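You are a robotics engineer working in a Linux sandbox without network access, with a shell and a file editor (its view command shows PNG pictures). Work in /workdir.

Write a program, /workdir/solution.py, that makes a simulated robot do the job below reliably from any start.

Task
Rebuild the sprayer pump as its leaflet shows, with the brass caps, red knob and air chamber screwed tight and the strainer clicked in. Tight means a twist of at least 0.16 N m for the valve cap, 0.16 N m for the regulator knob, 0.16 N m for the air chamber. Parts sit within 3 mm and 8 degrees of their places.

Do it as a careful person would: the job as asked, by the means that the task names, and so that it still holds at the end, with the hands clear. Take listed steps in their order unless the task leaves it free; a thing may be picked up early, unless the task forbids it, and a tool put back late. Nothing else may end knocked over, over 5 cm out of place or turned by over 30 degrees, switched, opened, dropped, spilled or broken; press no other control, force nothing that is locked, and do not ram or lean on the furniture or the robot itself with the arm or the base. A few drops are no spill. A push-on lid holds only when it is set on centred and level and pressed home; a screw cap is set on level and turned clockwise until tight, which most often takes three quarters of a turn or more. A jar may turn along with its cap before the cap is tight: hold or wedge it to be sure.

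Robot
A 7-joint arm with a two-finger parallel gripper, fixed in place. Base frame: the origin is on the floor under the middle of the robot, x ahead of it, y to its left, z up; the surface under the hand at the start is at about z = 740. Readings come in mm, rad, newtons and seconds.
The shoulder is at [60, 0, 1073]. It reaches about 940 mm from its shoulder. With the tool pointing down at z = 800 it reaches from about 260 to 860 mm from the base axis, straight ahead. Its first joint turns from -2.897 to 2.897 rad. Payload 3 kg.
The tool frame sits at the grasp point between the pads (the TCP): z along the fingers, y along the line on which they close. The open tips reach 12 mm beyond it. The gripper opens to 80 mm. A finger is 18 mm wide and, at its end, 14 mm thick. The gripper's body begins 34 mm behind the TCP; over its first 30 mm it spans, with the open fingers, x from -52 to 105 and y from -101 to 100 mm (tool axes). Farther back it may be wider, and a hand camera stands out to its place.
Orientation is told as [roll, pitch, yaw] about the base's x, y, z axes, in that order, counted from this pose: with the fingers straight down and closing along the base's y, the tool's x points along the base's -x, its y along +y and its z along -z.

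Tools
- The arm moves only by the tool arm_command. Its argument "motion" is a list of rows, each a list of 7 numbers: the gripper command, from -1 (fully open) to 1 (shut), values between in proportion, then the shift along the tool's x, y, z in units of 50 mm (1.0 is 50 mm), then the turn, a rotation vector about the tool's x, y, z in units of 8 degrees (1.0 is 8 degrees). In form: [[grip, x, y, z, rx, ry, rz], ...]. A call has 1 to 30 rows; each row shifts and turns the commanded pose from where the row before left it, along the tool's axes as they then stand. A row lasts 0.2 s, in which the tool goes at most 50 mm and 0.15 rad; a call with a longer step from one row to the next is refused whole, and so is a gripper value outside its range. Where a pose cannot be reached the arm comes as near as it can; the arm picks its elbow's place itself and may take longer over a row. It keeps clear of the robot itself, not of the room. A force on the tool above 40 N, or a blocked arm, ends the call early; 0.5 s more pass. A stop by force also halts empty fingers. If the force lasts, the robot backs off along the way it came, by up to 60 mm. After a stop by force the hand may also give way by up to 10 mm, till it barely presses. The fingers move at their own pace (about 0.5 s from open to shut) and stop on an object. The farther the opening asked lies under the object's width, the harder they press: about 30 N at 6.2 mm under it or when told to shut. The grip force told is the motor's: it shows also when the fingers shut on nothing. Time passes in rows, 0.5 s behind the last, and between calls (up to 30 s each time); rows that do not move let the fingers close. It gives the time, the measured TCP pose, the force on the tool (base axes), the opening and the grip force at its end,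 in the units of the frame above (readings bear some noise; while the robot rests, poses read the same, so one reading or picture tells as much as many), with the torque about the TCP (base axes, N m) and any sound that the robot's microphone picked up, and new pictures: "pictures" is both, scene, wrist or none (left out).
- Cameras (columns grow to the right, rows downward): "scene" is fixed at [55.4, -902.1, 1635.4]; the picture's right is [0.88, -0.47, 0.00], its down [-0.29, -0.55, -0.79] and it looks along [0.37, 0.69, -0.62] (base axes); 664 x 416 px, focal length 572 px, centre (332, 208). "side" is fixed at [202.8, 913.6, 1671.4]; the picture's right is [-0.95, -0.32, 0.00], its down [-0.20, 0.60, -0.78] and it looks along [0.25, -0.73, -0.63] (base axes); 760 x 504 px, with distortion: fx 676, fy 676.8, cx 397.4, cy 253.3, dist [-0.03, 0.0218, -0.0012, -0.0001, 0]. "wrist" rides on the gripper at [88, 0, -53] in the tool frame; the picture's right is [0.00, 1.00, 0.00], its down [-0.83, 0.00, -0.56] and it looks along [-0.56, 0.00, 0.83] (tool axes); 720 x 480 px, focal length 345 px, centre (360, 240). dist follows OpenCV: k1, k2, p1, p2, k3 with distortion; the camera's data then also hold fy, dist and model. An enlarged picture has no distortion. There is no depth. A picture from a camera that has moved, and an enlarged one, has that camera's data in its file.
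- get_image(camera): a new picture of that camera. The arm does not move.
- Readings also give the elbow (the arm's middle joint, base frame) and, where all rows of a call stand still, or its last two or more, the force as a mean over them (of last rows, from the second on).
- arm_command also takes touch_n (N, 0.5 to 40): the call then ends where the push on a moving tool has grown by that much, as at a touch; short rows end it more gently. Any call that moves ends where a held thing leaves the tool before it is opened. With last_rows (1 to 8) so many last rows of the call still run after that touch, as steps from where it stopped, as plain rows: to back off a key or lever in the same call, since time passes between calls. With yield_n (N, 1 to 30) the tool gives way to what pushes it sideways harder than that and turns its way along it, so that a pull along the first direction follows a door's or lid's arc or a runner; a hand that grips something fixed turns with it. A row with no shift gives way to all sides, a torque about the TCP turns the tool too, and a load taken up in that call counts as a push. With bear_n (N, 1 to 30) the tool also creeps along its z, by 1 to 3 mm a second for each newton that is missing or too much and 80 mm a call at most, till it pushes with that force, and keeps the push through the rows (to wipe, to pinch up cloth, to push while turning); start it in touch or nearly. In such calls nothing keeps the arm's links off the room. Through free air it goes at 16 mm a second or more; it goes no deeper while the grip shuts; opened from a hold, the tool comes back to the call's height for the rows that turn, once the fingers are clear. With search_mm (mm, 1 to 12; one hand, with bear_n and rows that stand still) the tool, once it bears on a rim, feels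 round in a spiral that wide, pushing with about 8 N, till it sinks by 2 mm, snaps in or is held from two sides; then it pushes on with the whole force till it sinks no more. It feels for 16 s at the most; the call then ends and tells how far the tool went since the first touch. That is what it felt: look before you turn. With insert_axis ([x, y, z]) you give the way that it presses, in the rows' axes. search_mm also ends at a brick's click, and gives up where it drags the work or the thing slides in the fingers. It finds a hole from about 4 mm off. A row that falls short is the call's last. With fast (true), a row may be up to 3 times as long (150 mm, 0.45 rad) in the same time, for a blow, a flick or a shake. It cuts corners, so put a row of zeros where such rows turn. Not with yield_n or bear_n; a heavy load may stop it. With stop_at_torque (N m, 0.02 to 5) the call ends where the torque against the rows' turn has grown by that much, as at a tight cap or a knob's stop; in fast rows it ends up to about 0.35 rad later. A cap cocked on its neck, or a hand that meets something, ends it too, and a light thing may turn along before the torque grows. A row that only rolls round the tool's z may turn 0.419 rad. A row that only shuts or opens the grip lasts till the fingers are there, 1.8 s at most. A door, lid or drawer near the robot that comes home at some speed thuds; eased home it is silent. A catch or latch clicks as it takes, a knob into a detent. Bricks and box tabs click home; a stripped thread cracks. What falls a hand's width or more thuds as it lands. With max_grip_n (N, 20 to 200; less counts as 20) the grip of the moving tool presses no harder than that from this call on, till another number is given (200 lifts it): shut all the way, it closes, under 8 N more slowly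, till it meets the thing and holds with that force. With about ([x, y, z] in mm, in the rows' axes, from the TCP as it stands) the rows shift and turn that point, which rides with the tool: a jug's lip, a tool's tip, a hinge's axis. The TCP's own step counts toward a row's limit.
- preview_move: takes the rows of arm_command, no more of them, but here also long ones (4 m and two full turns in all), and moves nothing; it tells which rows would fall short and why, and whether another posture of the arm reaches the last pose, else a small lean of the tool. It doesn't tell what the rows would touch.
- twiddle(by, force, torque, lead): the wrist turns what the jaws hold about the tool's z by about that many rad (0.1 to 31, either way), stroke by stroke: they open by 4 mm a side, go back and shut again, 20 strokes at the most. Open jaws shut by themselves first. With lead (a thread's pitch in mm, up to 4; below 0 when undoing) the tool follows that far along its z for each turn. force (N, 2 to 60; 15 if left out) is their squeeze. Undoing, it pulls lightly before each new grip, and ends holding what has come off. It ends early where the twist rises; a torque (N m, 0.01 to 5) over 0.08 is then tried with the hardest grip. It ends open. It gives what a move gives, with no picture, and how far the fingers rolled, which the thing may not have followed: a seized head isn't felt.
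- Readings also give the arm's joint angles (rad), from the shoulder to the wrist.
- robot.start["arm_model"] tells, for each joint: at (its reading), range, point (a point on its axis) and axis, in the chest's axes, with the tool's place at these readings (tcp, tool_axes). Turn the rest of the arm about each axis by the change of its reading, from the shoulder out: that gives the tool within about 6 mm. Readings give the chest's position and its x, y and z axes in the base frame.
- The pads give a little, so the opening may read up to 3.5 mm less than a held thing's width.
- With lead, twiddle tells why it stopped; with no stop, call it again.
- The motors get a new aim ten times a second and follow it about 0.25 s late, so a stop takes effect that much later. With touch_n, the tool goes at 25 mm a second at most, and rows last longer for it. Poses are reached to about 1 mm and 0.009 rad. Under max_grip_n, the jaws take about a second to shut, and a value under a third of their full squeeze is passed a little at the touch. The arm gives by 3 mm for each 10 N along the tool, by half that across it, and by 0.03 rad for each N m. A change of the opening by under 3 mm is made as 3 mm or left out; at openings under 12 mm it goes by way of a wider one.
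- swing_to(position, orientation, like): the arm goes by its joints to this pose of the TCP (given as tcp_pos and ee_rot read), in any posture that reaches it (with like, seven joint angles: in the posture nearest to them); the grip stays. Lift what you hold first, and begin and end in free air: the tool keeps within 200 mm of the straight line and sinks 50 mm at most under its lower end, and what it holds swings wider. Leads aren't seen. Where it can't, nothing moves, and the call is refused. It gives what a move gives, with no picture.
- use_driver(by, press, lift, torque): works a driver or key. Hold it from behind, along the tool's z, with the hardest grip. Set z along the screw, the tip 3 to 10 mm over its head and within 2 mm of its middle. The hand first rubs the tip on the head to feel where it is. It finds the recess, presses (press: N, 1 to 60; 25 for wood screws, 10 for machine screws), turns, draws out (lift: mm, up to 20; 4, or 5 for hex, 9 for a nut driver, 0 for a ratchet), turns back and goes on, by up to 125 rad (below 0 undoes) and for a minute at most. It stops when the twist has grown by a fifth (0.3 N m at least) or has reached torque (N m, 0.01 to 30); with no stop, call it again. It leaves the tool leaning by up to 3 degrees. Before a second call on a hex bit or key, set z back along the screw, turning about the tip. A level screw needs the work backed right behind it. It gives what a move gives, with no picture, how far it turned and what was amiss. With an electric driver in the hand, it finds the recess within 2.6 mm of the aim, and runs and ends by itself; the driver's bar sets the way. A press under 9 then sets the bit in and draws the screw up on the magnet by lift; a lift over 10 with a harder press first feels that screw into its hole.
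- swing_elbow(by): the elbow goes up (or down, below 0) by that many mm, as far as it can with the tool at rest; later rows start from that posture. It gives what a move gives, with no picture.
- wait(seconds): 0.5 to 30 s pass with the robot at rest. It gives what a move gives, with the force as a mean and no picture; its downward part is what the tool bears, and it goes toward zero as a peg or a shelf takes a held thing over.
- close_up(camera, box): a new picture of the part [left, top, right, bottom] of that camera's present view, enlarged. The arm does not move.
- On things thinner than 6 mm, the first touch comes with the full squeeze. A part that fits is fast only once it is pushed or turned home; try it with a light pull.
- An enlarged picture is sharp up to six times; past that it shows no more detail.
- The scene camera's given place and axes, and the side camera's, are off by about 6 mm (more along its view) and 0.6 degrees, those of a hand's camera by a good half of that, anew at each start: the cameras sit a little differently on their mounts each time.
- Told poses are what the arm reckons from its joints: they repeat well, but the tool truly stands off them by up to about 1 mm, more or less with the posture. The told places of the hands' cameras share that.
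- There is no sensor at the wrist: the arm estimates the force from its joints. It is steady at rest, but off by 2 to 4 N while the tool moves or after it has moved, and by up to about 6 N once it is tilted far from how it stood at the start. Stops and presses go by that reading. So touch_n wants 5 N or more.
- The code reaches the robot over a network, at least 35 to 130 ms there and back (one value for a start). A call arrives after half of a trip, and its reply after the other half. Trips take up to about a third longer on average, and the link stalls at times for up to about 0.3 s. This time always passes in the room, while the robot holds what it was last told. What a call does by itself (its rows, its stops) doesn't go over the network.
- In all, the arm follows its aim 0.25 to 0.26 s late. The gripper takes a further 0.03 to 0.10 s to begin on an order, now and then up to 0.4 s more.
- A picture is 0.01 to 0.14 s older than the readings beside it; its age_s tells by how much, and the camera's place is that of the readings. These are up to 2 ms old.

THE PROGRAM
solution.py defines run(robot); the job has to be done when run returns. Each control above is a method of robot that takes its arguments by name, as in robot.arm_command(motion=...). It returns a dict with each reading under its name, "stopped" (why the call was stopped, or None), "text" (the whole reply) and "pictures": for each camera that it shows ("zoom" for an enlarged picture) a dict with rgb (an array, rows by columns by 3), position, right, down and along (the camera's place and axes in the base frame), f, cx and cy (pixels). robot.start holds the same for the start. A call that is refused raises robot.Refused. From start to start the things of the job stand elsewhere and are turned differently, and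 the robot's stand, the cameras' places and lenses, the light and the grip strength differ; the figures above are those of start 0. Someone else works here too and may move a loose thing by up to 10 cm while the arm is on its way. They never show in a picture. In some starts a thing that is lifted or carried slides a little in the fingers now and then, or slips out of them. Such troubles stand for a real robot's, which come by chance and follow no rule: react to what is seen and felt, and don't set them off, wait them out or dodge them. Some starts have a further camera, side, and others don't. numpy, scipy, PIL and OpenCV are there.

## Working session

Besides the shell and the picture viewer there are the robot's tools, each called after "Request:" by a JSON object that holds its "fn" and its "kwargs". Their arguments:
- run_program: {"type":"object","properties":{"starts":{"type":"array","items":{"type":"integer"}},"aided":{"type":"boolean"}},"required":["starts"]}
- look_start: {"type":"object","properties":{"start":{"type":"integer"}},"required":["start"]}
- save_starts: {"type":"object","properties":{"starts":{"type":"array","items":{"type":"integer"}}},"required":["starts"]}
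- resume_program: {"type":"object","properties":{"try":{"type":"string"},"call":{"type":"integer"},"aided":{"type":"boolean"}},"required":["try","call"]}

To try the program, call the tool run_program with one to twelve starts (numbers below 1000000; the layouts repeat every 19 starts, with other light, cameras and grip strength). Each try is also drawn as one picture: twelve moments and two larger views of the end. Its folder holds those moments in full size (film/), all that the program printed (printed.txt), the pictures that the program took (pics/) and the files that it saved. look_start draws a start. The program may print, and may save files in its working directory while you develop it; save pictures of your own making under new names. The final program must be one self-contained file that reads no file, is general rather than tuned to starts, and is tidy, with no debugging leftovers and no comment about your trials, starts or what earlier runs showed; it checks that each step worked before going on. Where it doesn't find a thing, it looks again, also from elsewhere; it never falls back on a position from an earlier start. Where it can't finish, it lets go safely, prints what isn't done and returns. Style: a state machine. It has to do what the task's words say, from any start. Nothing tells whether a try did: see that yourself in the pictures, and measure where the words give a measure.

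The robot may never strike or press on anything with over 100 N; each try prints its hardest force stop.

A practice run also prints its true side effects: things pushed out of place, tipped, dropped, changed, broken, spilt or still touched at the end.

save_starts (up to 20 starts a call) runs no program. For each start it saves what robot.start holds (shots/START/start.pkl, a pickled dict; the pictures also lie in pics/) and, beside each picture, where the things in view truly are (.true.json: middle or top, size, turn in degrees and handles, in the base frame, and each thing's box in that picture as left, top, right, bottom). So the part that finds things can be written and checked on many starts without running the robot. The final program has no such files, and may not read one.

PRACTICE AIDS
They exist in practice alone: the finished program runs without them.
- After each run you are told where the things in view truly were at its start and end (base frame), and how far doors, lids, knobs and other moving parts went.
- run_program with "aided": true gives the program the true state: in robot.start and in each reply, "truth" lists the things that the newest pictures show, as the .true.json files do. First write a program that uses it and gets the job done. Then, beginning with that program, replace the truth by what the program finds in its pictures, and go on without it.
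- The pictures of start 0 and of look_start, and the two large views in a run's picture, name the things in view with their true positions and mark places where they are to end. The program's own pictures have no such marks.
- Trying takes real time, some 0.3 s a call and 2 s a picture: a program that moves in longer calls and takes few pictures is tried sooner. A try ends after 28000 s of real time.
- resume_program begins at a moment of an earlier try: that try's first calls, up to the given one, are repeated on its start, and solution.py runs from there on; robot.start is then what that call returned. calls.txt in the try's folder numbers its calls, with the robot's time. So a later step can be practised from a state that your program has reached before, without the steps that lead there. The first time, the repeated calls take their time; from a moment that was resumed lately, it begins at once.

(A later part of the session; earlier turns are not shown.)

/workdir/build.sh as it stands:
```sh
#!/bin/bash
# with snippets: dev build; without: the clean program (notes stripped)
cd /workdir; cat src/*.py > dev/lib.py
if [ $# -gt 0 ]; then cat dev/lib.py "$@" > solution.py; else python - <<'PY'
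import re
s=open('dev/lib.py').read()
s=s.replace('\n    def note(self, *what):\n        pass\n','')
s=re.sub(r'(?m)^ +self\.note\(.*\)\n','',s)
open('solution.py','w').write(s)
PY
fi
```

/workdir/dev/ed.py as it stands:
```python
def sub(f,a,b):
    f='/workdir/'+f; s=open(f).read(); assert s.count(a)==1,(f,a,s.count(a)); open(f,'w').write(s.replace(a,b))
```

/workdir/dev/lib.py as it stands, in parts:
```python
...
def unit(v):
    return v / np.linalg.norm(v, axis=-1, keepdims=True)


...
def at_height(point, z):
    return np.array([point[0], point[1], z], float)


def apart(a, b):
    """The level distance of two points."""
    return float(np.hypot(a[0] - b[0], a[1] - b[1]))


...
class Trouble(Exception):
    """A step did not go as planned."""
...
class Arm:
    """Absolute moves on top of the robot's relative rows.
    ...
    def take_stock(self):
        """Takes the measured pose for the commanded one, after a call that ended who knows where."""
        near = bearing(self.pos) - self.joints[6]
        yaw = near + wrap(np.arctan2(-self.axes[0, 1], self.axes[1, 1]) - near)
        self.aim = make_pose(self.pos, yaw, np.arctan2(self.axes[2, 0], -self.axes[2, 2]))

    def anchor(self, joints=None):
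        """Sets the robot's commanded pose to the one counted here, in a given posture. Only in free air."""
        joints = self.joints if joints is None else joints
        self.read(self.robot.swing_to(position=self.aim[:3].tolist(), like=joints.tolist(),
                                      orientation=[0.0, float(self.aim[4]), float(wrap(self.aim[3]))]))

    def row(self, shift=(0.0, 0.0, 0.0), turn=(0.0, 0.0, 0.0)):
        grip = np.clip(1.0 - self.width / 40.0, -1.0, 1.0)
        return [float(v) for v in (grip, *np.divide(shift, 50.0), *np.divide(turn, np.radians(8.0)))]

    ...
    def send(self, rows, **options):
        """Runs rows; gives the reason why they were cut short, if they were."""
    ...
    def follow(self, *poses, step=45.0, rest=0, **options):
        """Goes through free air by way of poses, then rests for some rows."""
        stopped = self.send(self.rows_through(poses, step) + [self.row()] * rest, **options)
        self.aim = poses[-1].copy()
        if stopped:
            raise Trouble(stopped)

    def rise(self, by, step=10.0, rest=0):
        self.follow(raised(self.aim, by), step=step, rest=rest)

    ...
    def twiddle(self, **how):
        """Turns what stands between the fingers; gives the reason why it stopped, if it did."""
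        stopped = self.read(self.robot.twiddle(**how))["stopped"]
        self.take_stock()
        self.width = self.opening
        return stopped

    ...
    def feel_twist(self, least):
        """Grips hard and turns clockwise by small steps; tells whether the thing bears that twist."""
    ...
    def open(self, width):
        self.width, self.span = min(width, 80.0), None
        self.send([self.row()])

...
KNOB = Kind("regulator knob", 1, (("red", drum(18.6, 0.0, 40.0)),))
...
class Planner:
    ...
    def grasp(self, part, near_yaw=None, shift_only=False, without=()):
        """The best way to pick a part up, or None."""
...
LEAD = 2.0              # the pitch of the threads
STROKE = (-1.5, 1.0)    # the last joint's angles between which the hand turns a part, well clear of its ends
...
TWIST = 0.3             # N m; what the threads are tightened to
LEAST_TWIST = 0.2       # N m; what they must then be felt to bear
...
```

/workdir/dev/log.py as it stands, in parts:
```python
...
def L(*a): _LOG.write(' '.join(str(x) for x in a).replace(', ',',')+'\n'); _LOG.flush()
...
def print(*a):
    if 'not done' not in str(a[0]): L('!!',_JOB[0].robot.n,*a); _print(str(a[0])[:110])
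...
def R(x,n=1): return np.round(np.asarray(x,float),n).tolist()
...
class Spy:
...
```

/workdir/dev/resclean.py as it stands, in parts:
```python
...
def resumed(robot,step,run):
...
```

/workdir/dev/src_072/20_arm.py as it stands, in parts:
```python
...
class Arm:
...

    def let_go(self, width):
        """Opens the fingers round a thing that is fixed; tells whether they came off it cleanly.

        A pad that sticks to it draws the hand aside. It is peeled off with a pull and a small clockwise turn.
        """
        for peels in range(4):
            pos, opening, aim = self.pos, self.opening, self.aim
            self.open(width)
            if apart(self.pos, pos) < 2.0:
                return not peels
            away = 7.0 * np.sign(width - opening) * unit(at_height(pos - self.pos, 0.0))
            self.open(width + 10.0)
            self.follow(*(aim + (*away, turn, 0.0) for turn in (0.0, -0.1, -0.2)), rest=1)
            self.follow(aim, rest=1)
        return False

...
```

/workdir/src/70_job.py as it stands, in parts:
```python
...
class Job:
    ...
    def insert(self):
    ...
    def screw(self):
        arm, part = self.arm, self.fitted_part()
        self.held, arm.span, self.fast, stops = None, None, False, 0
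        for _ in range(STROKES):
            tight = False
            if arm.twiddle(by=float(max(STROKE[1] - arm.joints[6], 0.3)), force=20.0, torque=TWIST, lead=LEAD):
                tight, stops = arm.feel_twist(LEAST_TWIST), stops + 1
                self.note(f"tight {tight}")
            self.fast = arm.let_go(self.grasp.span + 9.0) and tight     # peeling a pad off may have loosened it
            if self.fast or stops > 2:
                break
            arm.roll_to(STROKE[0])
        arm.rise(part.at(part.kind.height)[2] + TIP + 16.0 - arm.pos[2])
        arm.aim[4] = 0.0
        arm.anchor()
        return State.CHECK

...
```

```bash
cd /workdir && for r in 049_start112 070_start126 032_start62 030_start37 060_start119; do echo $r; awk '{if($4=="twiddle")printf "%s(%.0f) ", $1,$2-t; t=$2}' runs/$r/calls.txt | cut -c1-700; echo; done; cat dev/res2.py | head -40; grep -l "drawn\|peel" runs/*/log.txt | head; sed -n 1,60p src/35_parts.py
```

```text
049_start112
409(5) 412(8) 415(8) 418(8) 421(8) 424(8) 427(7) 430(7) 433(8) 436(14) 474(6) 477(7) 480(8) 483(8) 486(8) 489(8) 492(8) 495(8) 498(8) 501(13) 555(6) 558(7) 561(7) 564(7) 567(8) 570(8) 573(8) 576(8) 579(8) 582(14) 676(7) 679(8) 682(8) 685(8) 688(8) 691(7) 694(7) 697(7) 700(8) 703(8) 706(8) 709(14) 816(73) 817(80) 

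070_start126
386(6) 389(8) 392(8) 395(8) 398(8) 401(7) 404(8) 407(7) 410(8) 413(16) 451(6) 454(8) 457(7) 460(8) 463(8) 466(8) 469(8) 472(7) 475(8) 478(14) 529(5) 532(8) 535(7) 538(8) 541(8) 544(8) 547(7) 550(8) 553(7) 556(10) 559(13) 672(7) 675(8) 678(7) 681(8) 684(7) 687(8) 690(7) 693(8) 708(7) 711(8) 714(8) 717(23) 862(6) 865(7) 868(8) 871(7) 874(8) 877(8) 880(8) 883(7) 886(8) 889(12) 

032_start62
426(7) 428(8) 430(8) 432(8) 434(8) 436(8) 438(8) 440(8) 442(8) 444(12) 479(6) 481(8) 483(8) 485(8) 487(8) 489(8) 491(8) 493(8) 495(8) 497(12) 529(6) 531(8) 533(8) 535(8) 537(8) 539(8) 541(8) 543(8) 545(8) 547(14) 673(7) 675(8) 677(8) 679(8) 681(8) 683(1) 708(51) 742(6) 744(8) 746(8) 748(8) 750(8) 752(8) 754(8) 756(8) 758(8) 760(8) 762(8) 764(15) 937(6) 939(8) 941(8) 943(8) 945(8) 947(8) 949(8) 951(8) 953(8) 955(14) 

030_start37
452(64) 453(26) 489(62) 490(36) 522(63) 523(23) 624(60) 

060_start119
396(7) 399(8) 402(8) 405(8) 408(7) 411(8) 414(8) 417(8) 420(8) 423(14) 458(5) 461(7) 464(8) 467(8) 470(8) 473(8) 476(8) 479(8) 482(8) 485(14) 518(6) 521(7) 524(7) 527(8) 530(8) 533(8) 536(8) 539(8) 542(8) 545(12) 660(7) 663(8) 666(7) 669(1) 679(8) 682(8) 685(8) 688(8) 691(8) 694(8) 697(8) 700(8) 703(13) 861(6) 864(8) 867(8) 870(8) 873(8) 876(8) 879(8) 882(8) 885(16) 

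# resume snippet: repeats the last stroke on the knob with a trace
def run(robot):
    spy=Spy(robot)
    arm=Arm(spy)
    try:
        st=arm.twiddle(by=float(max(STROKE[1] - arm.joints[6], 0.3)), force=20.0, torque=TWIST, lead=LEAD)
        home=arm.aim.copy()
        for i in range(20):
            p=arm.pos.copy(); n=spy.n
            arm.width=0.0; arm.send([arm.row()]*3)
            ok=arm.let_go(46.0)
            L(f'yaw {arm.aim[3]:.3f} clean {ok} calls {spy.n-n} off {apart(p,arm.pos):.1f} F{R(arm.force,0)}')
            if apart(p,arm.pos)>2: break
            arm.aim=home+(0,0,0,(0,0,-0.004,-0.008,0.003)[i%5],0); arm.anchor()
        L('tight',arm.feel_twist(LEAST_TWIST),arm.let_go(46.0)); arm.rise(40.0)
    except Exception as e: _print(e, arm.reply['text'][:900])

# ----------------------------------------------------------------------------------- the parts

def drum(radius, low, high, bevel=0.8):
    return (low, radius - bevel), (low + bevel, radius), (high - bevel, radius), (high, radius - bevel)


def dome(radius, middle, rise, first=0.0):
    return tuple((middle + rise * np.sin(a), radius * np.cos(a)) for a in np.arange(first, 1.51, 0.25))


@dataclass(frozen=True, eq=False)
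class Kind:
    """A body of revolution, told from the end that goes into the pump first: its foot."""
    name: str
    count: int
    pieces: tuple           # convex pieces: (colour, profile of (height, radius))
    faces: tuple = ()       # discs on its ends: (colour, height, radius, 1 if they face up, else -1)
    lean: float = 0.0       # how its axis rises when it lies on its side
    core: float = 1.0       # the share of its size that shows its colour; the rest mirrors the table

    @cached_property
    def profile(self):
        return np.concatenate([profile for _, profile in self.pieces])

    @cached_property
    def height(self):
        return self.profile[:, 0].max()

    @cached_property
    def radius(self):
        return self.profile[:, 1].max()


SEAT = Kind("valve seat", 4, (("blue", drum(11.0, 0.0, 9.0)),), (("any", 9.0, 5.5, 1), ("any", 0.0, 5.5, -1)))
BALL = Kind("valve ball", 4, (("steel", ((0.0, 0.1), *dome(8.0, 8.0, 8.0, first=-1.5), (16.0, 0.1))),), core=0.85)
CAGE = Kind("valve cage", 3, (("steel", drum(11.0, 0.0, 22.3)),),
            (("white", 22.3, 10.3, 1), ("dark", 22.4, 4.0, 1), ("white", 0.0, 10.3, -1), ("steel", -0.1, 9.0, -1)))
CAP = Kind("valve cap", 3, (("brass", drum(18.3, 0.0, 22.0)),), (("gleam", 22.0, 17.3, 1),))
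PLUNGER = Kind("regulator plunger", 1, (("brass", drum(10.8, 0.0, 10.5)), ("brass", drum(5.9, 9.5, 29.0))),
               (("gleam", 10.5, 10.0, 1), ("gleam", 29.0, 5.0, 1)), lean=-0.25)
SPRING = Kind("regulator spring", 1, (("steel", drum(10.3, 0.0, 22.0)),),
              (("hollow", 22.0, 7.5, 1), ("hollow", 0.0, 7.5, -1)), core=0.94)
KNOB = Kind("regulator knob", 1, (("red", drum(18.6, 0.0, 40.0)),))
STRAINER = Kind("strainer", 1, (("mesh", ((0.0, 1.0),) + drum(10.7, 1.6, 22.0)), ("green", drum(14.9, 21.2, 31.4)),
                                ("green", drum(6.5, 30.0, 52.3, bevel=1.4))), lean=0.2)
RING = Kind("sealing ring", 1, (("black", drum(19.9, 0.0, 4.0)),), (("any", 4.0, 15.5, 1),))
CHAMBER = Kind("air chamber", 1, (("steel", drum(20.8, 0.0, 13.5)),
                                  ("yellow", ((12.7, 21.0), (13.7, 21.9)) + dome(21.9, 59.4, 14.7))))
KINDS = (SEAT, BALL, CAGE, CAP, PLUNGER, SPRING, KNOB, STRAINER, RING, CHAMBER)


@dataclass(eq=False)
class Part:
    kind: Kind
    centre: np.ndarray
    axis: np.ndarray        # from its foot to its top
    match: float = 0.0      # how well it fitted the picture that it was found in, up to 1
    trust: float = 0.0      # the same, weighed by how good a picture of it that was
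```

View /workdir/dev/m.png

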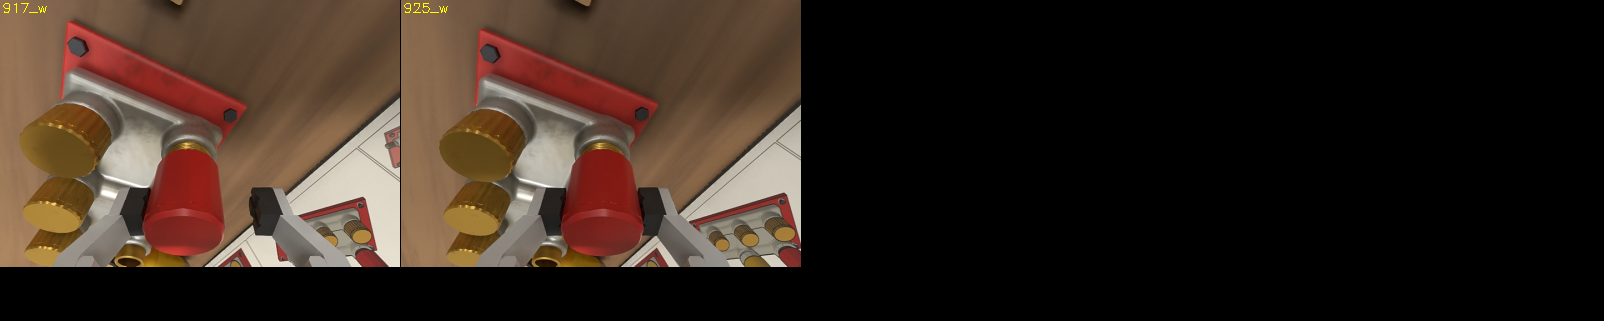

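```bash
cd /workdir && cat > dev/res8.py <<'E'
def run(robot):
    job=resumed(robot,(KNOB,'regulator'),'072_start147'); arm=job.arm
    arm.width=0.0; arm.send([arm.row()]*3); arm.take_stock(); home=arm.pos.copy(); arm.anchor()
    def st(n): 
        L(n,R(arm.pos-home),arm.opening,R(arm.force,0)); return apart(arm.pos,home)<1.5
    arm.open(48.0)
    if st('open'): return
    for name,ax in (('pitch+',(0,1,0)),('pitch-',(0,-1,0)),('roll+',(1,0,0)),('roll-',(-1,0,0))):
        ax=np.array(ax)*0.04
        for i in range(3):
            s=arm.send([arm.row(turn=ax),arm.row()])
            if st(f'{name}{i}') or s: return
        arm.send([arm.row(turn=-ax)]*3+[arm.row()])
        if st('back'): return
E
./build.sh dev/log.py dev/resclean.py dev/res8.py
```

```text
(no output)
```

Request:
{"fn": "resume_program", "kwargs": {"try": "072_start147", "call": 852}}

```text
start 147: the program ran to its end; ended at 1574 s after 9 calls; force stops 0; side effects: none; picture: runs/076_start147/film.png
truly, at the start (base frame, mm): valve seat middle [702.0, 326.0, 744.0], turned 23.0 degrees; valve ball middle [752.0, 413.0, 748.0], turned -99.0 degrees; valve seat middle [511.0, 199.0, 744.0], turned 79.0 degrees; valve ball middle [579.0, 96.0, 748.0], turned -35.0 degrees; valve seat middle [846.0, 317.0, 744.0], turned 66.0 degrees; valve ball middle [507.0, 379.0, 748.0], turned -69.0 degrees; valve seat middle [474.0, 440.0, 744.0], turned 154.0 degrees; valve ball middle [786.0, -14.0, 748.0], turned -166.0 degrees; valve cage middle [756.0, 309.0, 751.0], turned -124.0 degrees; valve cage middle [805.0, 349.0, 751.0], turned -93.0 degrees; valve cage middle [557.0, 172.0, 751.0], turned 179.0 degrees; regulator plunger middle [514.0, 10.0, 754.0],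 turned -58.0 degrees; regulator spring middle [754.0, 99.0, 751.0], turned 86.0 degrees; sealing ring middle [680.0, -135.0, 757.0], turned -90.0 degrees; valve cap middle [744.0, 190.0, 751.0], turned -175.0 degrees; valve cap middle [624.0, -286.0, 751.0], turned -57.0 degrees
truly, at the end (base frame, mm): sealing ring middle [680.0, -135.0, 757.0], turned -90.0 degrees; valve cap middle [630.0, 104.0, 786.0], turned -178.0 degrees; valve cap middle [630.0, -24.0, 786.0], turned -64.0 degrees; valve cap middle [630.0, 40.0, 786.0], turned 74.0 degrees; regulator knob middle [698.0, 112.0, 808.0], turned 115.0 degrees; air chamber middle [751.0, -97.0, 762.0], turned 169.0 degrees; inlet strainer middle [425.0, -58.0, 756.0], turned 167.0 degrees; sprayer pump leaflet middle [916.0, 42.0, 873.0], turned -90.0 degrees
```

```bash
cd /workdir && cut -c1-200 runs/076_start147/log.txt
```

```text
open [3.1,1.5,0.3] 45.1 [10.0,3.0,-2.0]
pitch+0 [3.2,1.8,0.4] 45.9 [10.0,3.0,-3.0]
pitch+1 [3.0,1.9,0.4] 45.5 [12.0,4.0,-4.0]
pitch+2 [3.4,2.3,0.0] 45.5 [10.0,5.0,-3.0]
back [0.1,-0.2,-0.1] 47.7 [-1.0,2.0,-0.0]
```

```bash
cd /workdir && cat > dev/res8.py <<'E'
def free(arm,home):
    def st(n): 
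        L(' ',n,R(arm.pos-home),arm.opening,R(arm.force,0)); return apart(arm.pos,home)<1.5
    arm.open(48.0); aim=arm.aim.copy()
    if apart(arm.pos,home)<1.5: return L('clean')
    for p in (0.15,-0.15,0.22,-0.22):
        arm.follow(aim+(0,0,0,0,p),rest=1); a=st(f'p{p}')
        arm.follow(aim,rest=1)
        if st('back'): return
    raise Trouble('stuck')
def run(robot):
    arm=Arm(Spy(robot))
    try:
        if arm.opening<50: arm.twiddle(by=float(max(STROKE[1] - arm.joints[6], 0.3)), force=20.0, torque=TWIST, lead=LEAD)
        arm.width=0.0; arm.send([arm.row()]*3); arm.take_stock(); home=arm.aim.copy(); arm.anchor()
        for i in range(24):
            free(arm,arm.pos.copy())
            arm.aim=home+(0,0,0,(0,0,-0.004,-0.008,0.003,0.008)[i%6],0); arm.anchor()
            arm.width=0.0; arm.send([arm.row()]*3)
        L('tight',arm.feel_twist(LEAST_TWIST)); free(arm,arm.pos.copy()); arm.rise(40.0)
    except Exception as e: L(e)
E
./build.sh dev/log.py dev/res8.py
```

```text
(no output)
```

Request:
{"fn": "resume_program", "kwargs": {"try": "072_start147", "call": 852}}

```text
start 147: the program ran to its end; ended at 1670 s after 95 calls; force stops 0; side effects: none; picture: runs/077_start147/film.png
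truly, at the start (base frame, mm): valve seat middle [702.0, 326.0, 744.0], turned 23.0 degrees; valve ball middle [752.0, 413.0, 748.0], turned -99.0 degrees; valve seat middle [511.0, 199.0, 744.0], turned 79.0 degrees; valve ball middle [579.0, 96.0, 748.0], turned -35.0 degrees; valve seat middle [846.0, 317.0, 744.0], turned 66.0 degrees; valve ball middle [507.0, 379.0, 748.0], turned -69.0 degrees; valve seat middle [474.0, 440.0, 744.0], turned 154.0 degrees; valve ball middle [786.0, -14.0, 748.0], turned -166.0 degrees; valve cage middle [756.0, 309.0, 751.0], turned -124.0 degrees; valve cage middle [805.0, 349.0, 751.0], turned -93.0 degrees; valve cage middle [557.0, 172.0, 751.0], turned 179.0 degrees; regulator plunger middle [514.0, 10.0, 754.0], turned -58.0 degrees; regulator spring middle [754.0, 99.0, 751.0], turned 86.0 degrees; sealing ring middle [680.0, -135.0, 757.0], turned -90.0 degrees; valve cap middle [744.0, 190.0, 751.0], turned -175.0 degrees; valve cap middle [624.0, -286.0, 751.0], turned -57.0 degrees
truly, at the end (base frame, mm): sealing ring middle [680.0, -135.0, 757.0], turned -90.0 degrees; valve cap middle [630.0, 104.0, 786.0], turned -178.0 degrees; valve cap middle [630.0, -24.0, 786.0], turned -64.0 degrees; valve cap middle [630.0, 40.0, 786.0], turned 74.0 degrees; regulator knob middle [698.0, 112.0, 808.0], turned 113.0 degrees; air chamber middle [751.0, -97.0, 762.0], turned 169.0 degrees; inlet strainer middle [425.0, -58.0, 756.0], turned 167.0 degrees; sprayer pump leaflet middle [916.0, 42.0, 873.0], turned -90.0 degrees
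```

Request:
{"fn": "resume_program", "kwargs": {"try": "049_start112", "call": 708}}

```text
start 112: the program ran to its end; ended at 1388 s after 63 calls; force stops 1, the hardest at 48 N; side effects: pump knob is still touched; picture: runs/078_start112/film.png
truly, at the start (base frame, mm): valve seat middle [536.0, 213.0, 744.0], turned 10.0 degrees; valve ball middle [779.0, 206.0, 748.0], turned 66.0 degrees; valve seat middle [565.0, -114.0, 744.0], turned -72.0 degrees; valve ball middle [563.0, 284.0, 748.0], turned 114.0 degrees; valve seat middle [709.0, 223.0, 744.0], turned -167.0 degrees; valve ball middle [569.0, -208.0, 748.0], turned 158.0 degrees; valve seat middle [532.0, -14.0, 744.0], turned 84.0 degrees; valve ball middle [826.0, 362.0, 748.0], turned 98.0 degrees; valve cage middle [642.0, 375.0, 751.0], turned 38.0 degrees; valve cage middle [776.0, 92.0, 751.0], turned -4.0 degrees; valve cage middle [428.0, 55.0, 751.0], turned -47.0 degrees; regulator plunger middle [755.0, -155.0, 754.0], turned -29.0 degrees; regulator spring middle [733.0, 287.0, 751.0], turned 95.0 degrees; sealing ring middle [680.0, -185.0, 757.0], turned -90.0 degrees; valve cap middle [785.0, -354.0, 751.0], turned -75.0 degrees; valve cap middle [572.0, -353.0, 751.0], turned -93.0 degrees
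truly, at the end (base frame, mm): valve seat middle [630.0, -10.0, 766.0], turned -4.0 degrees; valve ball middle [630.0, -74.0, 776.0], turned 61.0 degrees; valve seat middle [698.0, 62.0, 766.0], turned -74.0 degrees; valve ball middle [630.0, -10.0, 776.0], turned 110.0 degrees; valve seat middle [630.0, 54.0, 766.0], turned -168.0 degrees; valve ball middle [630.0, 54.0, 776.0], turned 155.0 degrees; valve seat middle [630.0, -74.0, 766.0], turned 88.0 degrees; valve ball middle [698.0, 62.0, 776.0], turned 115.0 degrees; valve cage middle [629.0, 54.0, 782.0], turned 31.0 degrees; valve cage middle [630.0, -10.0, 782.0], turned -12.0 degrees; valve cage middle [630.0, -74.0, 782.0], turned -53.0 degrees; regulator plunger middle [698.0, 61.0, 798.0], turned -22.0 degrees; regulator spring middle [697.0, 60.0, 805.0], turned 88.0 degrees; sealing ring middle [680.0, -185.0, 757.0], turned -90.0 degrees; valve cap middle [630.0, -74.0, 786.0], turned -74.0 degrees; valve cap middle [630.0, 54.0, 786.0], turned -91.0 degrees
```

```bash
cd /workdir && for r in 077_start147 078_start112; do cut -c1-160 runs/$r/log.txt | uniq -c | head -50; echo; done
```

```text
      1   p0.15 [0.8,-0.4,0.3] 47.7 [-0.0,1.0,-0.0]
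      1   back [0.5,-0.2,0.5] 47.7 [1.0,1.0,-0.0]
      3 clean
      1   p0.15 [3.1,2.4,0.2] 45.9 [11.0,6.0,-4.0]
      1   back [-0.3,0.4,0.2] 48.5 [0.0,0.0,1.0]
      9 clean
      1   p0.15 [3.3,2.4,0.3] 45.9 [12.0,5.0,-3.0]
      1   back [-0.1,-0.4,0.5] 48.5 [0.0,1.0,-1.0]
      6 clean
      1   p0.15 [2.7,2.1,0.3] 45.1 [11.0,6.0,-3.0]
      1   back [-0.5,0.3,0.6] 47.7 [1.0,1.0,-1.0]
      1   p0.15 [3.5,2.5,0.6] 45.9 [11.0,8.0,-3.0]
      1   back [0.2,-0.3,0.2] 48.5 [1.0,1.0,-1.0]
      1 clean
      1 tight False
      1   p0.15 [3.5,2.4,0.0] 45.9 [12.0,4.0,-2.0]
      1   back [0.1,0.0,-0.8] 48.5 [0.0,2.0,-1.0]

      1   #1 twiddle the twist at the wrist rose to the torque asked for {'fingers rolled': 1.484}
      1   p0.15 [0.6,4.9,0.2] 46.5 [-4.0,9.0,-5.0]
      1   back [0.5,4.7,0.1] 46.2 [4.0,8.0,-2.0]
      1   p-0.15 [0.1,0.6,0.6] 47.9 [0.0,0.0,-1.0]
      1   back [-0.2,-0.1,0.0] 47.9 [-1.0,0.0,0.0]
     17 clean
      1   #63 arm_command stopped in row 3: the force on the tool passed its limit at 48 N (the readings are from after the stop); the c {}
      1 stopped in row 3: the force on the tool passed its limit at 48 N (the readings are from after the stop); the commanded pose is now the measured one
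```

```bash
cd /workdir && sed -n '1,8p;55,63p' runs/078_start112/trace.txt | cut -c1-130; awk '{for(i=1;i<=NF;i++) if($i~/^F\[/) print $i}' runs/077_start147/trace.txt | python -c "
import sys,numpy as np
print(max(np.linalg.norm(eval(l[1:])) for l in sys.stdin))"
```

```text
1 1323.1 twiddle ['by','force','torque','lead'] [697.9,62.1,811.0] [0.0,0.002,-0.145] o57.1 g0.0 F[-1.0,-0.1,0.3] T[0.03,-0.28,0.1
2 1324.4 arm_command [] [697.9,62.1,811.0] [0.0,0.002,-0.145] o37.0 g24.8 F[-1.0,0.0,0.2] T[0.03,-0.28,0.08] j[0.12,0.65,-0.03,1.8
3 1325.2 swing_to ['position','like','orientation'] [697.9,62.1,811.0] [0.0,0.002,-0.145] o37.0 g24.8 F[-1.0,0.0,0.3] T[0.01,-0.29
4 1326.2 arm_command [] [698.5,66.9,811.0] [-0.002,0.0,-0.142] o46.2 g0.0 F[3.0,8.1,-2.1] T[-0.22,-0.02,-0.06] j[0.13,0.65,-0.03,1
5 1327.3 arm_command [] [698.5,67.0,811.2] [0.003,0.044,-0.139] o46.5 g0.0 F[-3.9,8.7,-4.8] T[-0.74,-3.05,-0.15] j[0.12,0.66,-0.02
6 1328.5 arm_command [] [698.4,66.8,811.1] [0.001,-0.002,-0.138] o46.2 g0.0 F[4.2,7.9,-2.5] T[-0.2,-0.09,0.13] j[0.13,0.65,-0.02,1
7 1329.7 arm_command [] [698.0,62.7,811.6] [-0.002,-0.15,-0.147] o47.9 g0.0 F[0.1,0.1,-0.6] T[0.07,-0.09,-0.09] j[0.17,0.61,-0.06,
8 1330.8 arm_command [] [697.7,62.0,811.0] [0.002,-0.002,-0.147] o47.9 g0.1 F[-1.1,0.0,0.1] T[-0.05,-0.15,0.07] j[0.12,0.65,-0.03,
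55 1379.6 arm_command [] [697.9,62.3,811.4] [0.002,0.0,-0.153] o37.2 g24.8 F[-2.3,-0.1,-0.8] T[0.08,-0.26,0.0] j[0.12,0.65,-0.03,1
56 1380.4 arm_command [] [697.9,62.3,811.4] [0.002,0.0,-0.153] o48.2 g0.1 F[-2.3,-0.3,-0.9] T[0.1,-0.25,0.03] j[0.12,0.65,-0.03,1.
57 1381.2 swing_to ['position','like','orientation'] [697.9,62.2,811.4] [0.002,0.0,-0.145] o48.2 g0.1 F[-2.3,-0.2,-0.7] T[0.07,-0.
58 1382.5 arm_command [] [697.9,62.3,811.5] [0.002,-0.002,-0.147] o37.2 g25.0 F[-2.5,-0.1,1.8] T[0.09,-0.25,0.03] j[0.12,0.65,-0.0
59 1383.3 arm_command [] [697.8,62.3,811.0] [0.002,-0.002,-0.147] o48.2 g0.1 F[-0.8,-0.9,-0.4] T[0.17,-0.19,0.04] j[0.12,0.65,-0.0
60 1384.1 swing_to ['position','like','orientation'] [697.8,62.2,811.1] [0.001,-0.002,-0.138] o48.2 g0.0 F[-1.2,-1.6,-0.6] T[0.2,-
61 1385.4 arm_command [] [697.8,62.3,811.1] [0.0,0.0,-0.138] o36.7 g24.1 F[-1.3,-1.2,-0.6] T[0.16,-0.23,0.05] j[0.12,0.65,-0.03,1.
62 1386.4 arm_command [] [698.4,66.8,811.2] [-0.003,0.0,-0.134] o46.2 g0.0 F[1.5,6.7,-1.4] T[-0.1,-0.23,0.0] j[0.13,0.65,-0.03,1.8
63 1387.7 arm_command [] [698.5,67.4,810.9] [-0.012,0.005,-0.133] o47.3 g0.2 F[3.7,1.0,-4.5] T[-0.05,-0.77,0.14] j[0.14,0.65,-0.03
14.869431730903505
```

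```bash
cd /workdir && sed -n '1,5p;16,20p' runs/077_start147/trace.txt | cut -c1-130; cat runs/070_start126/printed.txt | cut -c1-120; awk 'NR>688&&NR<722{printf "%s:%s:%s ", $1,$2,substr($4,1,2)}' runs/070_start126/calls.txt; echo;  cat runs/060_start119/printed.txt | cut -c1-120; awk 'NR>662&&NR<682{printf "%s:%s:%s ", $1,$2,substr($4,1,2)}' runs/060_start119/calls.txt
```

```text
1 1566.3 arm_command [] [697.5,113.3,817.0] [-0.007,-0.002,-1.115] o37.7 g25.2 F[-1.3,-3.0,-0.3] T[-0.15,0.16,-0.04] j[0.69,0.75,-
2 1567.1 swing_to ['position','like','orientation'] [697.4,113.3,817.0] [-0.007,-0.002,-1.114] o37.7 g24.6 F[2.6,-2.9,-0.8] T[-0.1
3 1568.1 arm_command [] [700.8,115.1,817.0] [0.003,-0.002,-1.112] o45.1 g0.1 F[12.8,4.1,-3.7] T[-0.28,-0.02,-0.1] j[0.67,0.75,-0.5
4 1569.3 arm_command [] [698.2,112.9,817.3] [-0.002,0.145,-1.117] o47.7 g0.1 F[-0.2,1.3,-0.2] T[-0.3,-0.14,-0.18] j[0.56,0.74,-0.4
5 1570.5 arm_command [] [697.9,113.1,817.5] [-0.004,-0.004,-1.119] o47.7 g0.0 F[0.7,1.2,-0.4] T[-0.24,0.0,0.0] j[0.67,0.74,-0.53,1
16 1583.8 arm_command [] [697.9,113.1,817.1] [0.0,-0.004,-1.126] o37.4 g24.6 F[0.2,1.2,-0.4] T[-0.24,0.0,-0.08] j[0.66,0.74,-0.53,
17 1584.8 arm_command [] [701.2,114.7,817.3] [0.002,-0.004,-1.124] o45.9 g0.0 F[12.6,4.0,-2.5] T[-0.22,0.05,0.03] j[0.66,0.75,-0.5
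18 1586.0 arm_command [] [701.0,115.5,817.3] [0.0,0.136,-1.117] o45.9 g0.1 F[10.8,6.5,-3.7] T[-0.61,-0.26,-0.1] j[0.56,0.74,-0.46,
19 1587.2 arm_command [] [697.6,113.5,817.3] [0.0,0.0,-1.126] o48.5 g0.0 F[0.5,0.1,0.6] T[-0.15,0.13,-0.1] j[0.66,0.74,-0.52,1.8,0
20 1588.0 swing_to ['position','like','orientation'] [697.7,113.6,817.2] [0.0,0.0,-1.11] o48.5 g0.0 F[0.4,0.2,0.9] T[-0.15,0.13,-0
screw: stopped in row 4: the force on the tool passed its limit at 40 N (the readings are from after the stop); the comm
the regulator knob is not home
689:1231.2:ar 690:1238.6:tw 691:1239.6:ar 692:1241.9:ar 693:1249.8:tw 694:1250.7:ar 695:1252.5:ar 696:1253.7:ar 697:1254.7:ar 698:1256.0:ar 699:1257.0:sw 700:1258.3:ar 701:1263.6:ar 702:1264.5:ar 703:1265.5:ar 704:1266.2:sw 705:1269.8:ar 706:1271.5:ar 707:1272.5:ar 708:1279.4:tw 709:1280.4:ar 710:1282.7:ar 711:1290.2:tw 712:1291.1:ar 713:1293.5:ar 714:1301.2:tw 715:1302.2:ar 716:1304.5:ar 717:1327.5:tw 718:1328.8:ar 719:1330.0:ar 720:1330.9:ar 721:1332.3:ar 
663:1208.1:tw 664:1209.1:ar 665:1211.5:ar 666:1218.9:tw 667:1219.9:ar 668:1222.3:ar 669:1223.2:tw 670:1224.4:ar 671:1225.5:ar 672:1226.7:ar 673:1227.8:ar 674:1229.0:ar 675:1230.1:ar 676:1231.3:ar 677:1232.3:ar 678:1233.4:ar 679:1241.2:tw 680:1242.2:ar 681:1244.5:ar 
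```

```bash
cd /workdir && python - <<'E'
import sys; sys.path.insert(0,'dev')
from ed import sub
sub('src/20_arm.py','''    def let_go(self, width):
        """Opens the fingers round a thing that is fixed; tells whether they came off it cleanly.

        A pad that sticks to it draws the hand aside. It is peeled off with a pull and a small clockwise turn.
        """
        for peels in range(4):
            pos, opening, aim = self.pos, self.opening, self.aim
            self.open(width)
            if apart(self.pos, pos) < 2.0:
                return not peels
            away = 7.0 * np.sign(width - opening) * unit(at_height(pos - self.pos, 0.0))
            self.open(width + 10.0)
            self.follow(*(aim + (*away, turn, 0.0) for turn in (0.0, -0.1, -0.2)), rest=1)
''','''    def let_go(self, width, tight):
        """Opens the fingers round a part that is on its thread; tells whether they came off it cleanly.

        A pad that sticks to it draws the hand aside. It is peeled off a tight part with a pull and a small
        clockwise turn, and rocked off a loose one, which would turn along.
        """
        for tries in range(4):
            pos, opening, aim = self.pos, self.opening, self.aim
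            self.open(width)
            if apart(self.pos, pos) < 2.0:
                return not tries
            away = 7.0 * np.sign(width - opening) * unit(at_height(pos - self.pos, 0.0))
            moves = [(*away, turn, 0.0) for turn in (0.0, -0.1, -0.2)] if tight else [(0.0, 0.0, 0.0, 0.0, 0.15)]
            self.open(width + 10.0)
            self.follow(*(aim + move for move in moves), rest=1)
''')
sub('src/70_job.py','''arm.let_go(self.grasp.span + 9.0) and tight     # peeling''','''arm.let_go(self.grasp.span + 9.0, tight) and tight      # peeling''')
E
cat > dev/res8.py <<'E'
def run(robot):
    spy=Spy(robot); arm=Arm(spy)
    try:
        n=spy.n; ok=arm.let_go(46.0,False); L('first',ok,spy.n-n,R(arm.pos),R(arm.force,0))
        arm.width=0.0; arm.send([arm.row()]*3); arm.take_stock(); home=arm.aim.copy(); arm.anchor()
        for i in range(24):
            p=arm.pos.copy(); n=spy.n; ok=arm.let_go(46.0,False)
            L('clean' if ok else f'hook calls {spy.n-n} off {apart(p,arm.pos):.1f} F{R(arm.force,0)}')
            if apart(p,arm.pos)>2: break
            arm.aim=home+(0,0,0,(0,0,-0.004,-0.008,0.003,0.008)[i%6],0); arm.anchor()
            arm.width=0.0; arm.send([arm.row()]*3)
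        arm.let_go(46.0,False); arm.rise(40.0)
    except Exception as e: L(e)
E
./build.sh dev/log.py dev/res8.py
```

```text
(no output)
```

Request:
{"fn": "resume_program", "kwargs": {"try": "072_start147", "call": 852}}

```text
start 147: the program ran to its end; ended at 1654 s after 81 calls; force stops 1, the hardest at 40 N; side effects: none; picture: runs/079_start147/film.png
truly, at the start (base frame, mm): valve seat middle [702.0, 326.0, 744.0], turned 23.0 degrees; valve ball middle [752.0, 413.0, 748.0], turned -99.0 degrees; valve seat middle [511.0, 199.0, 744.0], turned 79.0 degrees; valve ball middle [579.0, 96.0, 748.0], turned -35.0 degrees; valve seat middle [846.0, 317.0, 744.0], turned 66.0 degrees; valve ball middle [507.0, 379.0, 748.0], turned -69.0 degrees; valve seat middle [474.0, 440.0, 744.0], turned 154.0 degrees; valve ball middle [786.0, -14.0, 748.0], turned -166.0 degrees; valve cage middle [756.0, 309.0, 751.0], turned -124.0 degrees; valve cage middle [805.0, 349.0, 751.0], turned -93.0 degrees; valve cage middle [557.0, 172.0, 751.0], turned 179.0 degrees; regulator plunger middle [514.0, 10.0, 754.0], turned -58.0 degrees; regulator spring middle [754.0, 99.0, 751.0], turned 86.0 degrees; sealing ring middle [680.0, -135.0, 757.0], turned -90.0 degrees; valve cap middle [744.0, 190.0, 751.0], turned -175.0 degrees; valve cap middle [624.0, -286.0, 751.0], turned -57.0 degrees
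truly, at the end (base frame, mm): sealing ring middle [680.0, -135.0, 757.0], turned -90.0 degrees; valve cap middle [630.0, 104.0, 786.0], turned -178.0 degrees; valve cap middle [630.0, -24.0, 786.0], turned -64.0 degrees; valve cap middle [630.0, 40.0, 786.0], turned 74.0 degrees; regulator knob middle [698.0, 112.0, 808.0], turned 116.0 degrees; air chamber middle [751.0, -97.0, 762.0], turned 169.0 degrees; inlet strainer middle [425.0, -58.0, 756.0], turned 167.0 degrees; sprayer pump leaflet middle [916.0, 42.0, 873.0], turned -90.0 degrees
```

Request:
{"fn": "resume_program", "kwargs": {"try": "070_start126", "call": 693}}

```text
start 126: the program ran to its end; ended at 1346 s after 89 calls; force stops 0; side effects: none; picture: runs/080_start126/film.png
truly, at the start (base frame, mm): valve seat middle [584.0, 111.0, 744.0], turned 57.0 degrees; valve ball middle [597.0, 209.0, 748.0], turned 127.0 degrees; valve seat middle [594.0, 460.0, 744.0], turned 70.0 degrees; valve ball middle [492.0, 342.0, 748.0], turned -88.0 degrees; valve seat middle [578.0, 391.0, 744.0], turned 144.0 degrees; valve ball middle [539.0, 411.0, 748.0], turned 99.0 degrees; valve seat middle [642.0, 460.0, 744.0], turned 83.0 degrees; valve ball middle [495.0, 381.0, 748.0], turned -155.0 degrees; valve cage middle [580.0, 283.0, 751.0], turned -131.0 degrees; valve cage middle [778.0, 257.0, 751.0], turned -148.0 degrees; valve cage middle [760.0, 44.0, 751.0], turned 120.0 degrees; regulator plunger middle [776.0, 206.0, 754.0], turned -75.0 degrees; regulator spring middle [665.0, 213.0, 751.0], turned 15.0 degrees; sealing ring middle [680.0, -85.0, 757.0], turned -90.0 degrees; valve cap middle [669.0, -283.0, 751.0], turned -75.0 degrees; valve cap middle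 [525.0, 77.0, 751.0], turned -23.0 degrees
truly, at the end (base frame, mm): valve seat middle [698.0, 162.0, 766.0], turned 53.0 degrees; valve ball middle [698.0, 162.0, 776.0], turned 81.0 degrees; valve seat middle [630.0, 154.0, 766.0], turned 59.0 degrees; valve ball middle [630.0, 26.0, 776.0], turned -101.0 degrees; valve seat middle [630.0, 26.0, 766.0], turned 137.0 degrees; valve ball middle [630.0, 154.0, 776.0], turned 98.0 degrees; valve seat middle [630.0, 90.0, 766.0], turned 87.0 degrees; valve ball middle [630.0, 90.0, 776.0], turned -176.0 degrees; valve cage middle [630.0, 154.0, 782.0], turned -135.0 degrees; valve cage middle [630.0, 90.0, 782.0], turned -148.0 degrees; valve cage middle [630.0, 26.0, 782.0], turned 118.0 degrees; regulator plunger middle [699.0, 163.0, 798.0], turned -80.0 degrees; regulator spring middle [699.0, 163.0, 805.0], turned 10.0 degrees; sealing ring middle [680.0, -85.0, 757.0], turned -90.0 degrees; valve cap middle [630.0, 90.0, 786.0], turned -80.0 degrees; valve cap middle [630.0, 154.0, 786.0], turned -27.0 degrees
```

```bash
cd /workdir && for r in 079_start147 080_start126; do cut -c1-160 runs/$r/log.txt | uniq -c | head -30; sed -n 1,9p runs/$r/trace.txt | cut -c1-120; echo; done
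```

```text
      1 first False 5 [697.7,114.6,816.6] [0.0,1.0,0.0]
      4 clean
      1   #19 arm_command stopped in row 1: the force on the tool passed its limit at 40 N (the readings are from after the stop); the c {}
     20 clean
1 1565.9 arm_command [] [700.4,114.8,817.1] [-0.002,-0.002,-1.112] o44.4 g0.1 F[9.9,0.6,-3.5] T[-0.02,0.03,-0.01] j[0.68
2 1567.7 arm_command [] [704.6,116.9,817.2] [-0.002,0.0,-1.11] o53.6 g0.1 F[12.1,3.9,-3.7] T[-0.28,-0.09,-0.03] j[0.68,0
3 1568.9 arm_command [] [697.7,114.8,817.6] [0.003,0.147,-1.106] o55.9 g0.1 F[0.0,1.5,0.3] T[-0.23,-0.16,-0.19] j[0.58,0
4 1570.1 arm_command [] [697.7,114.6,816.6] [0.0,0.0,-1.108] o55.9 g0.1 F[0.4,0.7,0.1] T[-0.18,-0.01,-0.12] j[0.68,0.75,
5 1570.9 arm_command [] [697.7,114.6,816.6] [0.0,0.0,-1.108] o45.9 g0.1 F[0.3,0.6,0.1] T[-0.18,-0.01,-0.11] j[0.68,0.75,
6 1572.3 arm_command [] [697.0,114.3,816.6] [-0.004,0.002,-1.11] o38.1 g24.4 F[-2.2,-0.7,0.8] T[-0.13,0.08,-0.13] j[0.68
7 1573.1 swing_to ['position','like','orientation'] [697.0,114.2,816.6] [-0.002,0.002,-1.11] o38.1 g25.1 F[0.9,0.1,0.0] 
8 1574.4 arm_command [] [697.0,114.2,816.6] [-0.002,0.002,-1.11] o45.9 g0.0 F[1.4,0.2,-0.1] T[-0.12,0.12,-0.13] j[0.68,0
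9 1575.2 swing_to ['position','like','orientation'] [697.1,114.6,816.8] [-0.002,0.002,-1.108] o45.9 g0.0 F[0.6,0.4,-0.1]

      1 first False 5 [698.0,161.9,813.4] [0.0,-2.0,1.0]
      1 hook calls 5 off 0.2 F[-1.0,-1.0,1.0]
      1 hook calls 5 off 0.6 F[-0.0,-0.0,2.0]
     22 clean
1 1250.5 arm_command [] [700.3,164.9,813.5] [0.003,0.002,-0.555] o44.5 g0.1 F[9.1,4.6,-1.6] T[0.04,0.26,0.17] j[0.35,0.6
2 1252.3 arm_command [] [702.5,168.9,813.4] [0.002,0.002,-0.553] o54.1 g0.1 F[8.8,5.0,-2.3] T[0.23,0.26,0.12] j[0.35,0.7
3 1253.4 arm_command [] [698.0,161.5,813.9] [0.0,0.15,-0.554] o55.8 g0.0 F[0.8,-1.1,2.0] T[0.09,0.15,0.01] j[0.27,0.73,-
4 1254.6 arm_command [] [698.0,162.0,813.5] [0.005,0.0,-0.555] o55.8 g0.1 F[0.4,-1.7,1.4] T[0.15,0.09,0.11] j[0.35,0.69,
5 1255.5 arm_command [] [698.0,161.9,813.4] [0.005,0.0,-0.555] o45.9 g0.1 F[0.3,-1.7,1.5] T[0.14,0.09,0.11] j[0.35,0.69,
6 1256.9 arm_command [] [698.1,162.0,813.5] [0.004,0.0,-0.555] o37.1 g29.8 F[0.5,-1.8,1.5] T[0.12,0.1,0.11] j[0.35,0.69,
7 1257.7 swing_to ['position','like','orientation'] [698.1,162.0,813.5] [0.004,0.0,-0.555] o37.1 g30.5 F[0.4,-1.8,1.5] T
8 1258.6 arm_command [] [700.1,165.2,813.6] [0.006,0.0,-0.552] o44.5 g0.0 F[7.7,4.7,-0.1] T[0.16,0.15,0.07] j[0.35,0.69,
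9 1260.4 arm_command [] [702.3,169.3,813.4] [0.002,0.0,-0.55] o54.1 g0.1 F[9.3,6.2,-2.6] T[0.04,0.2,0.12] j[0.35,0.7,-0.
```

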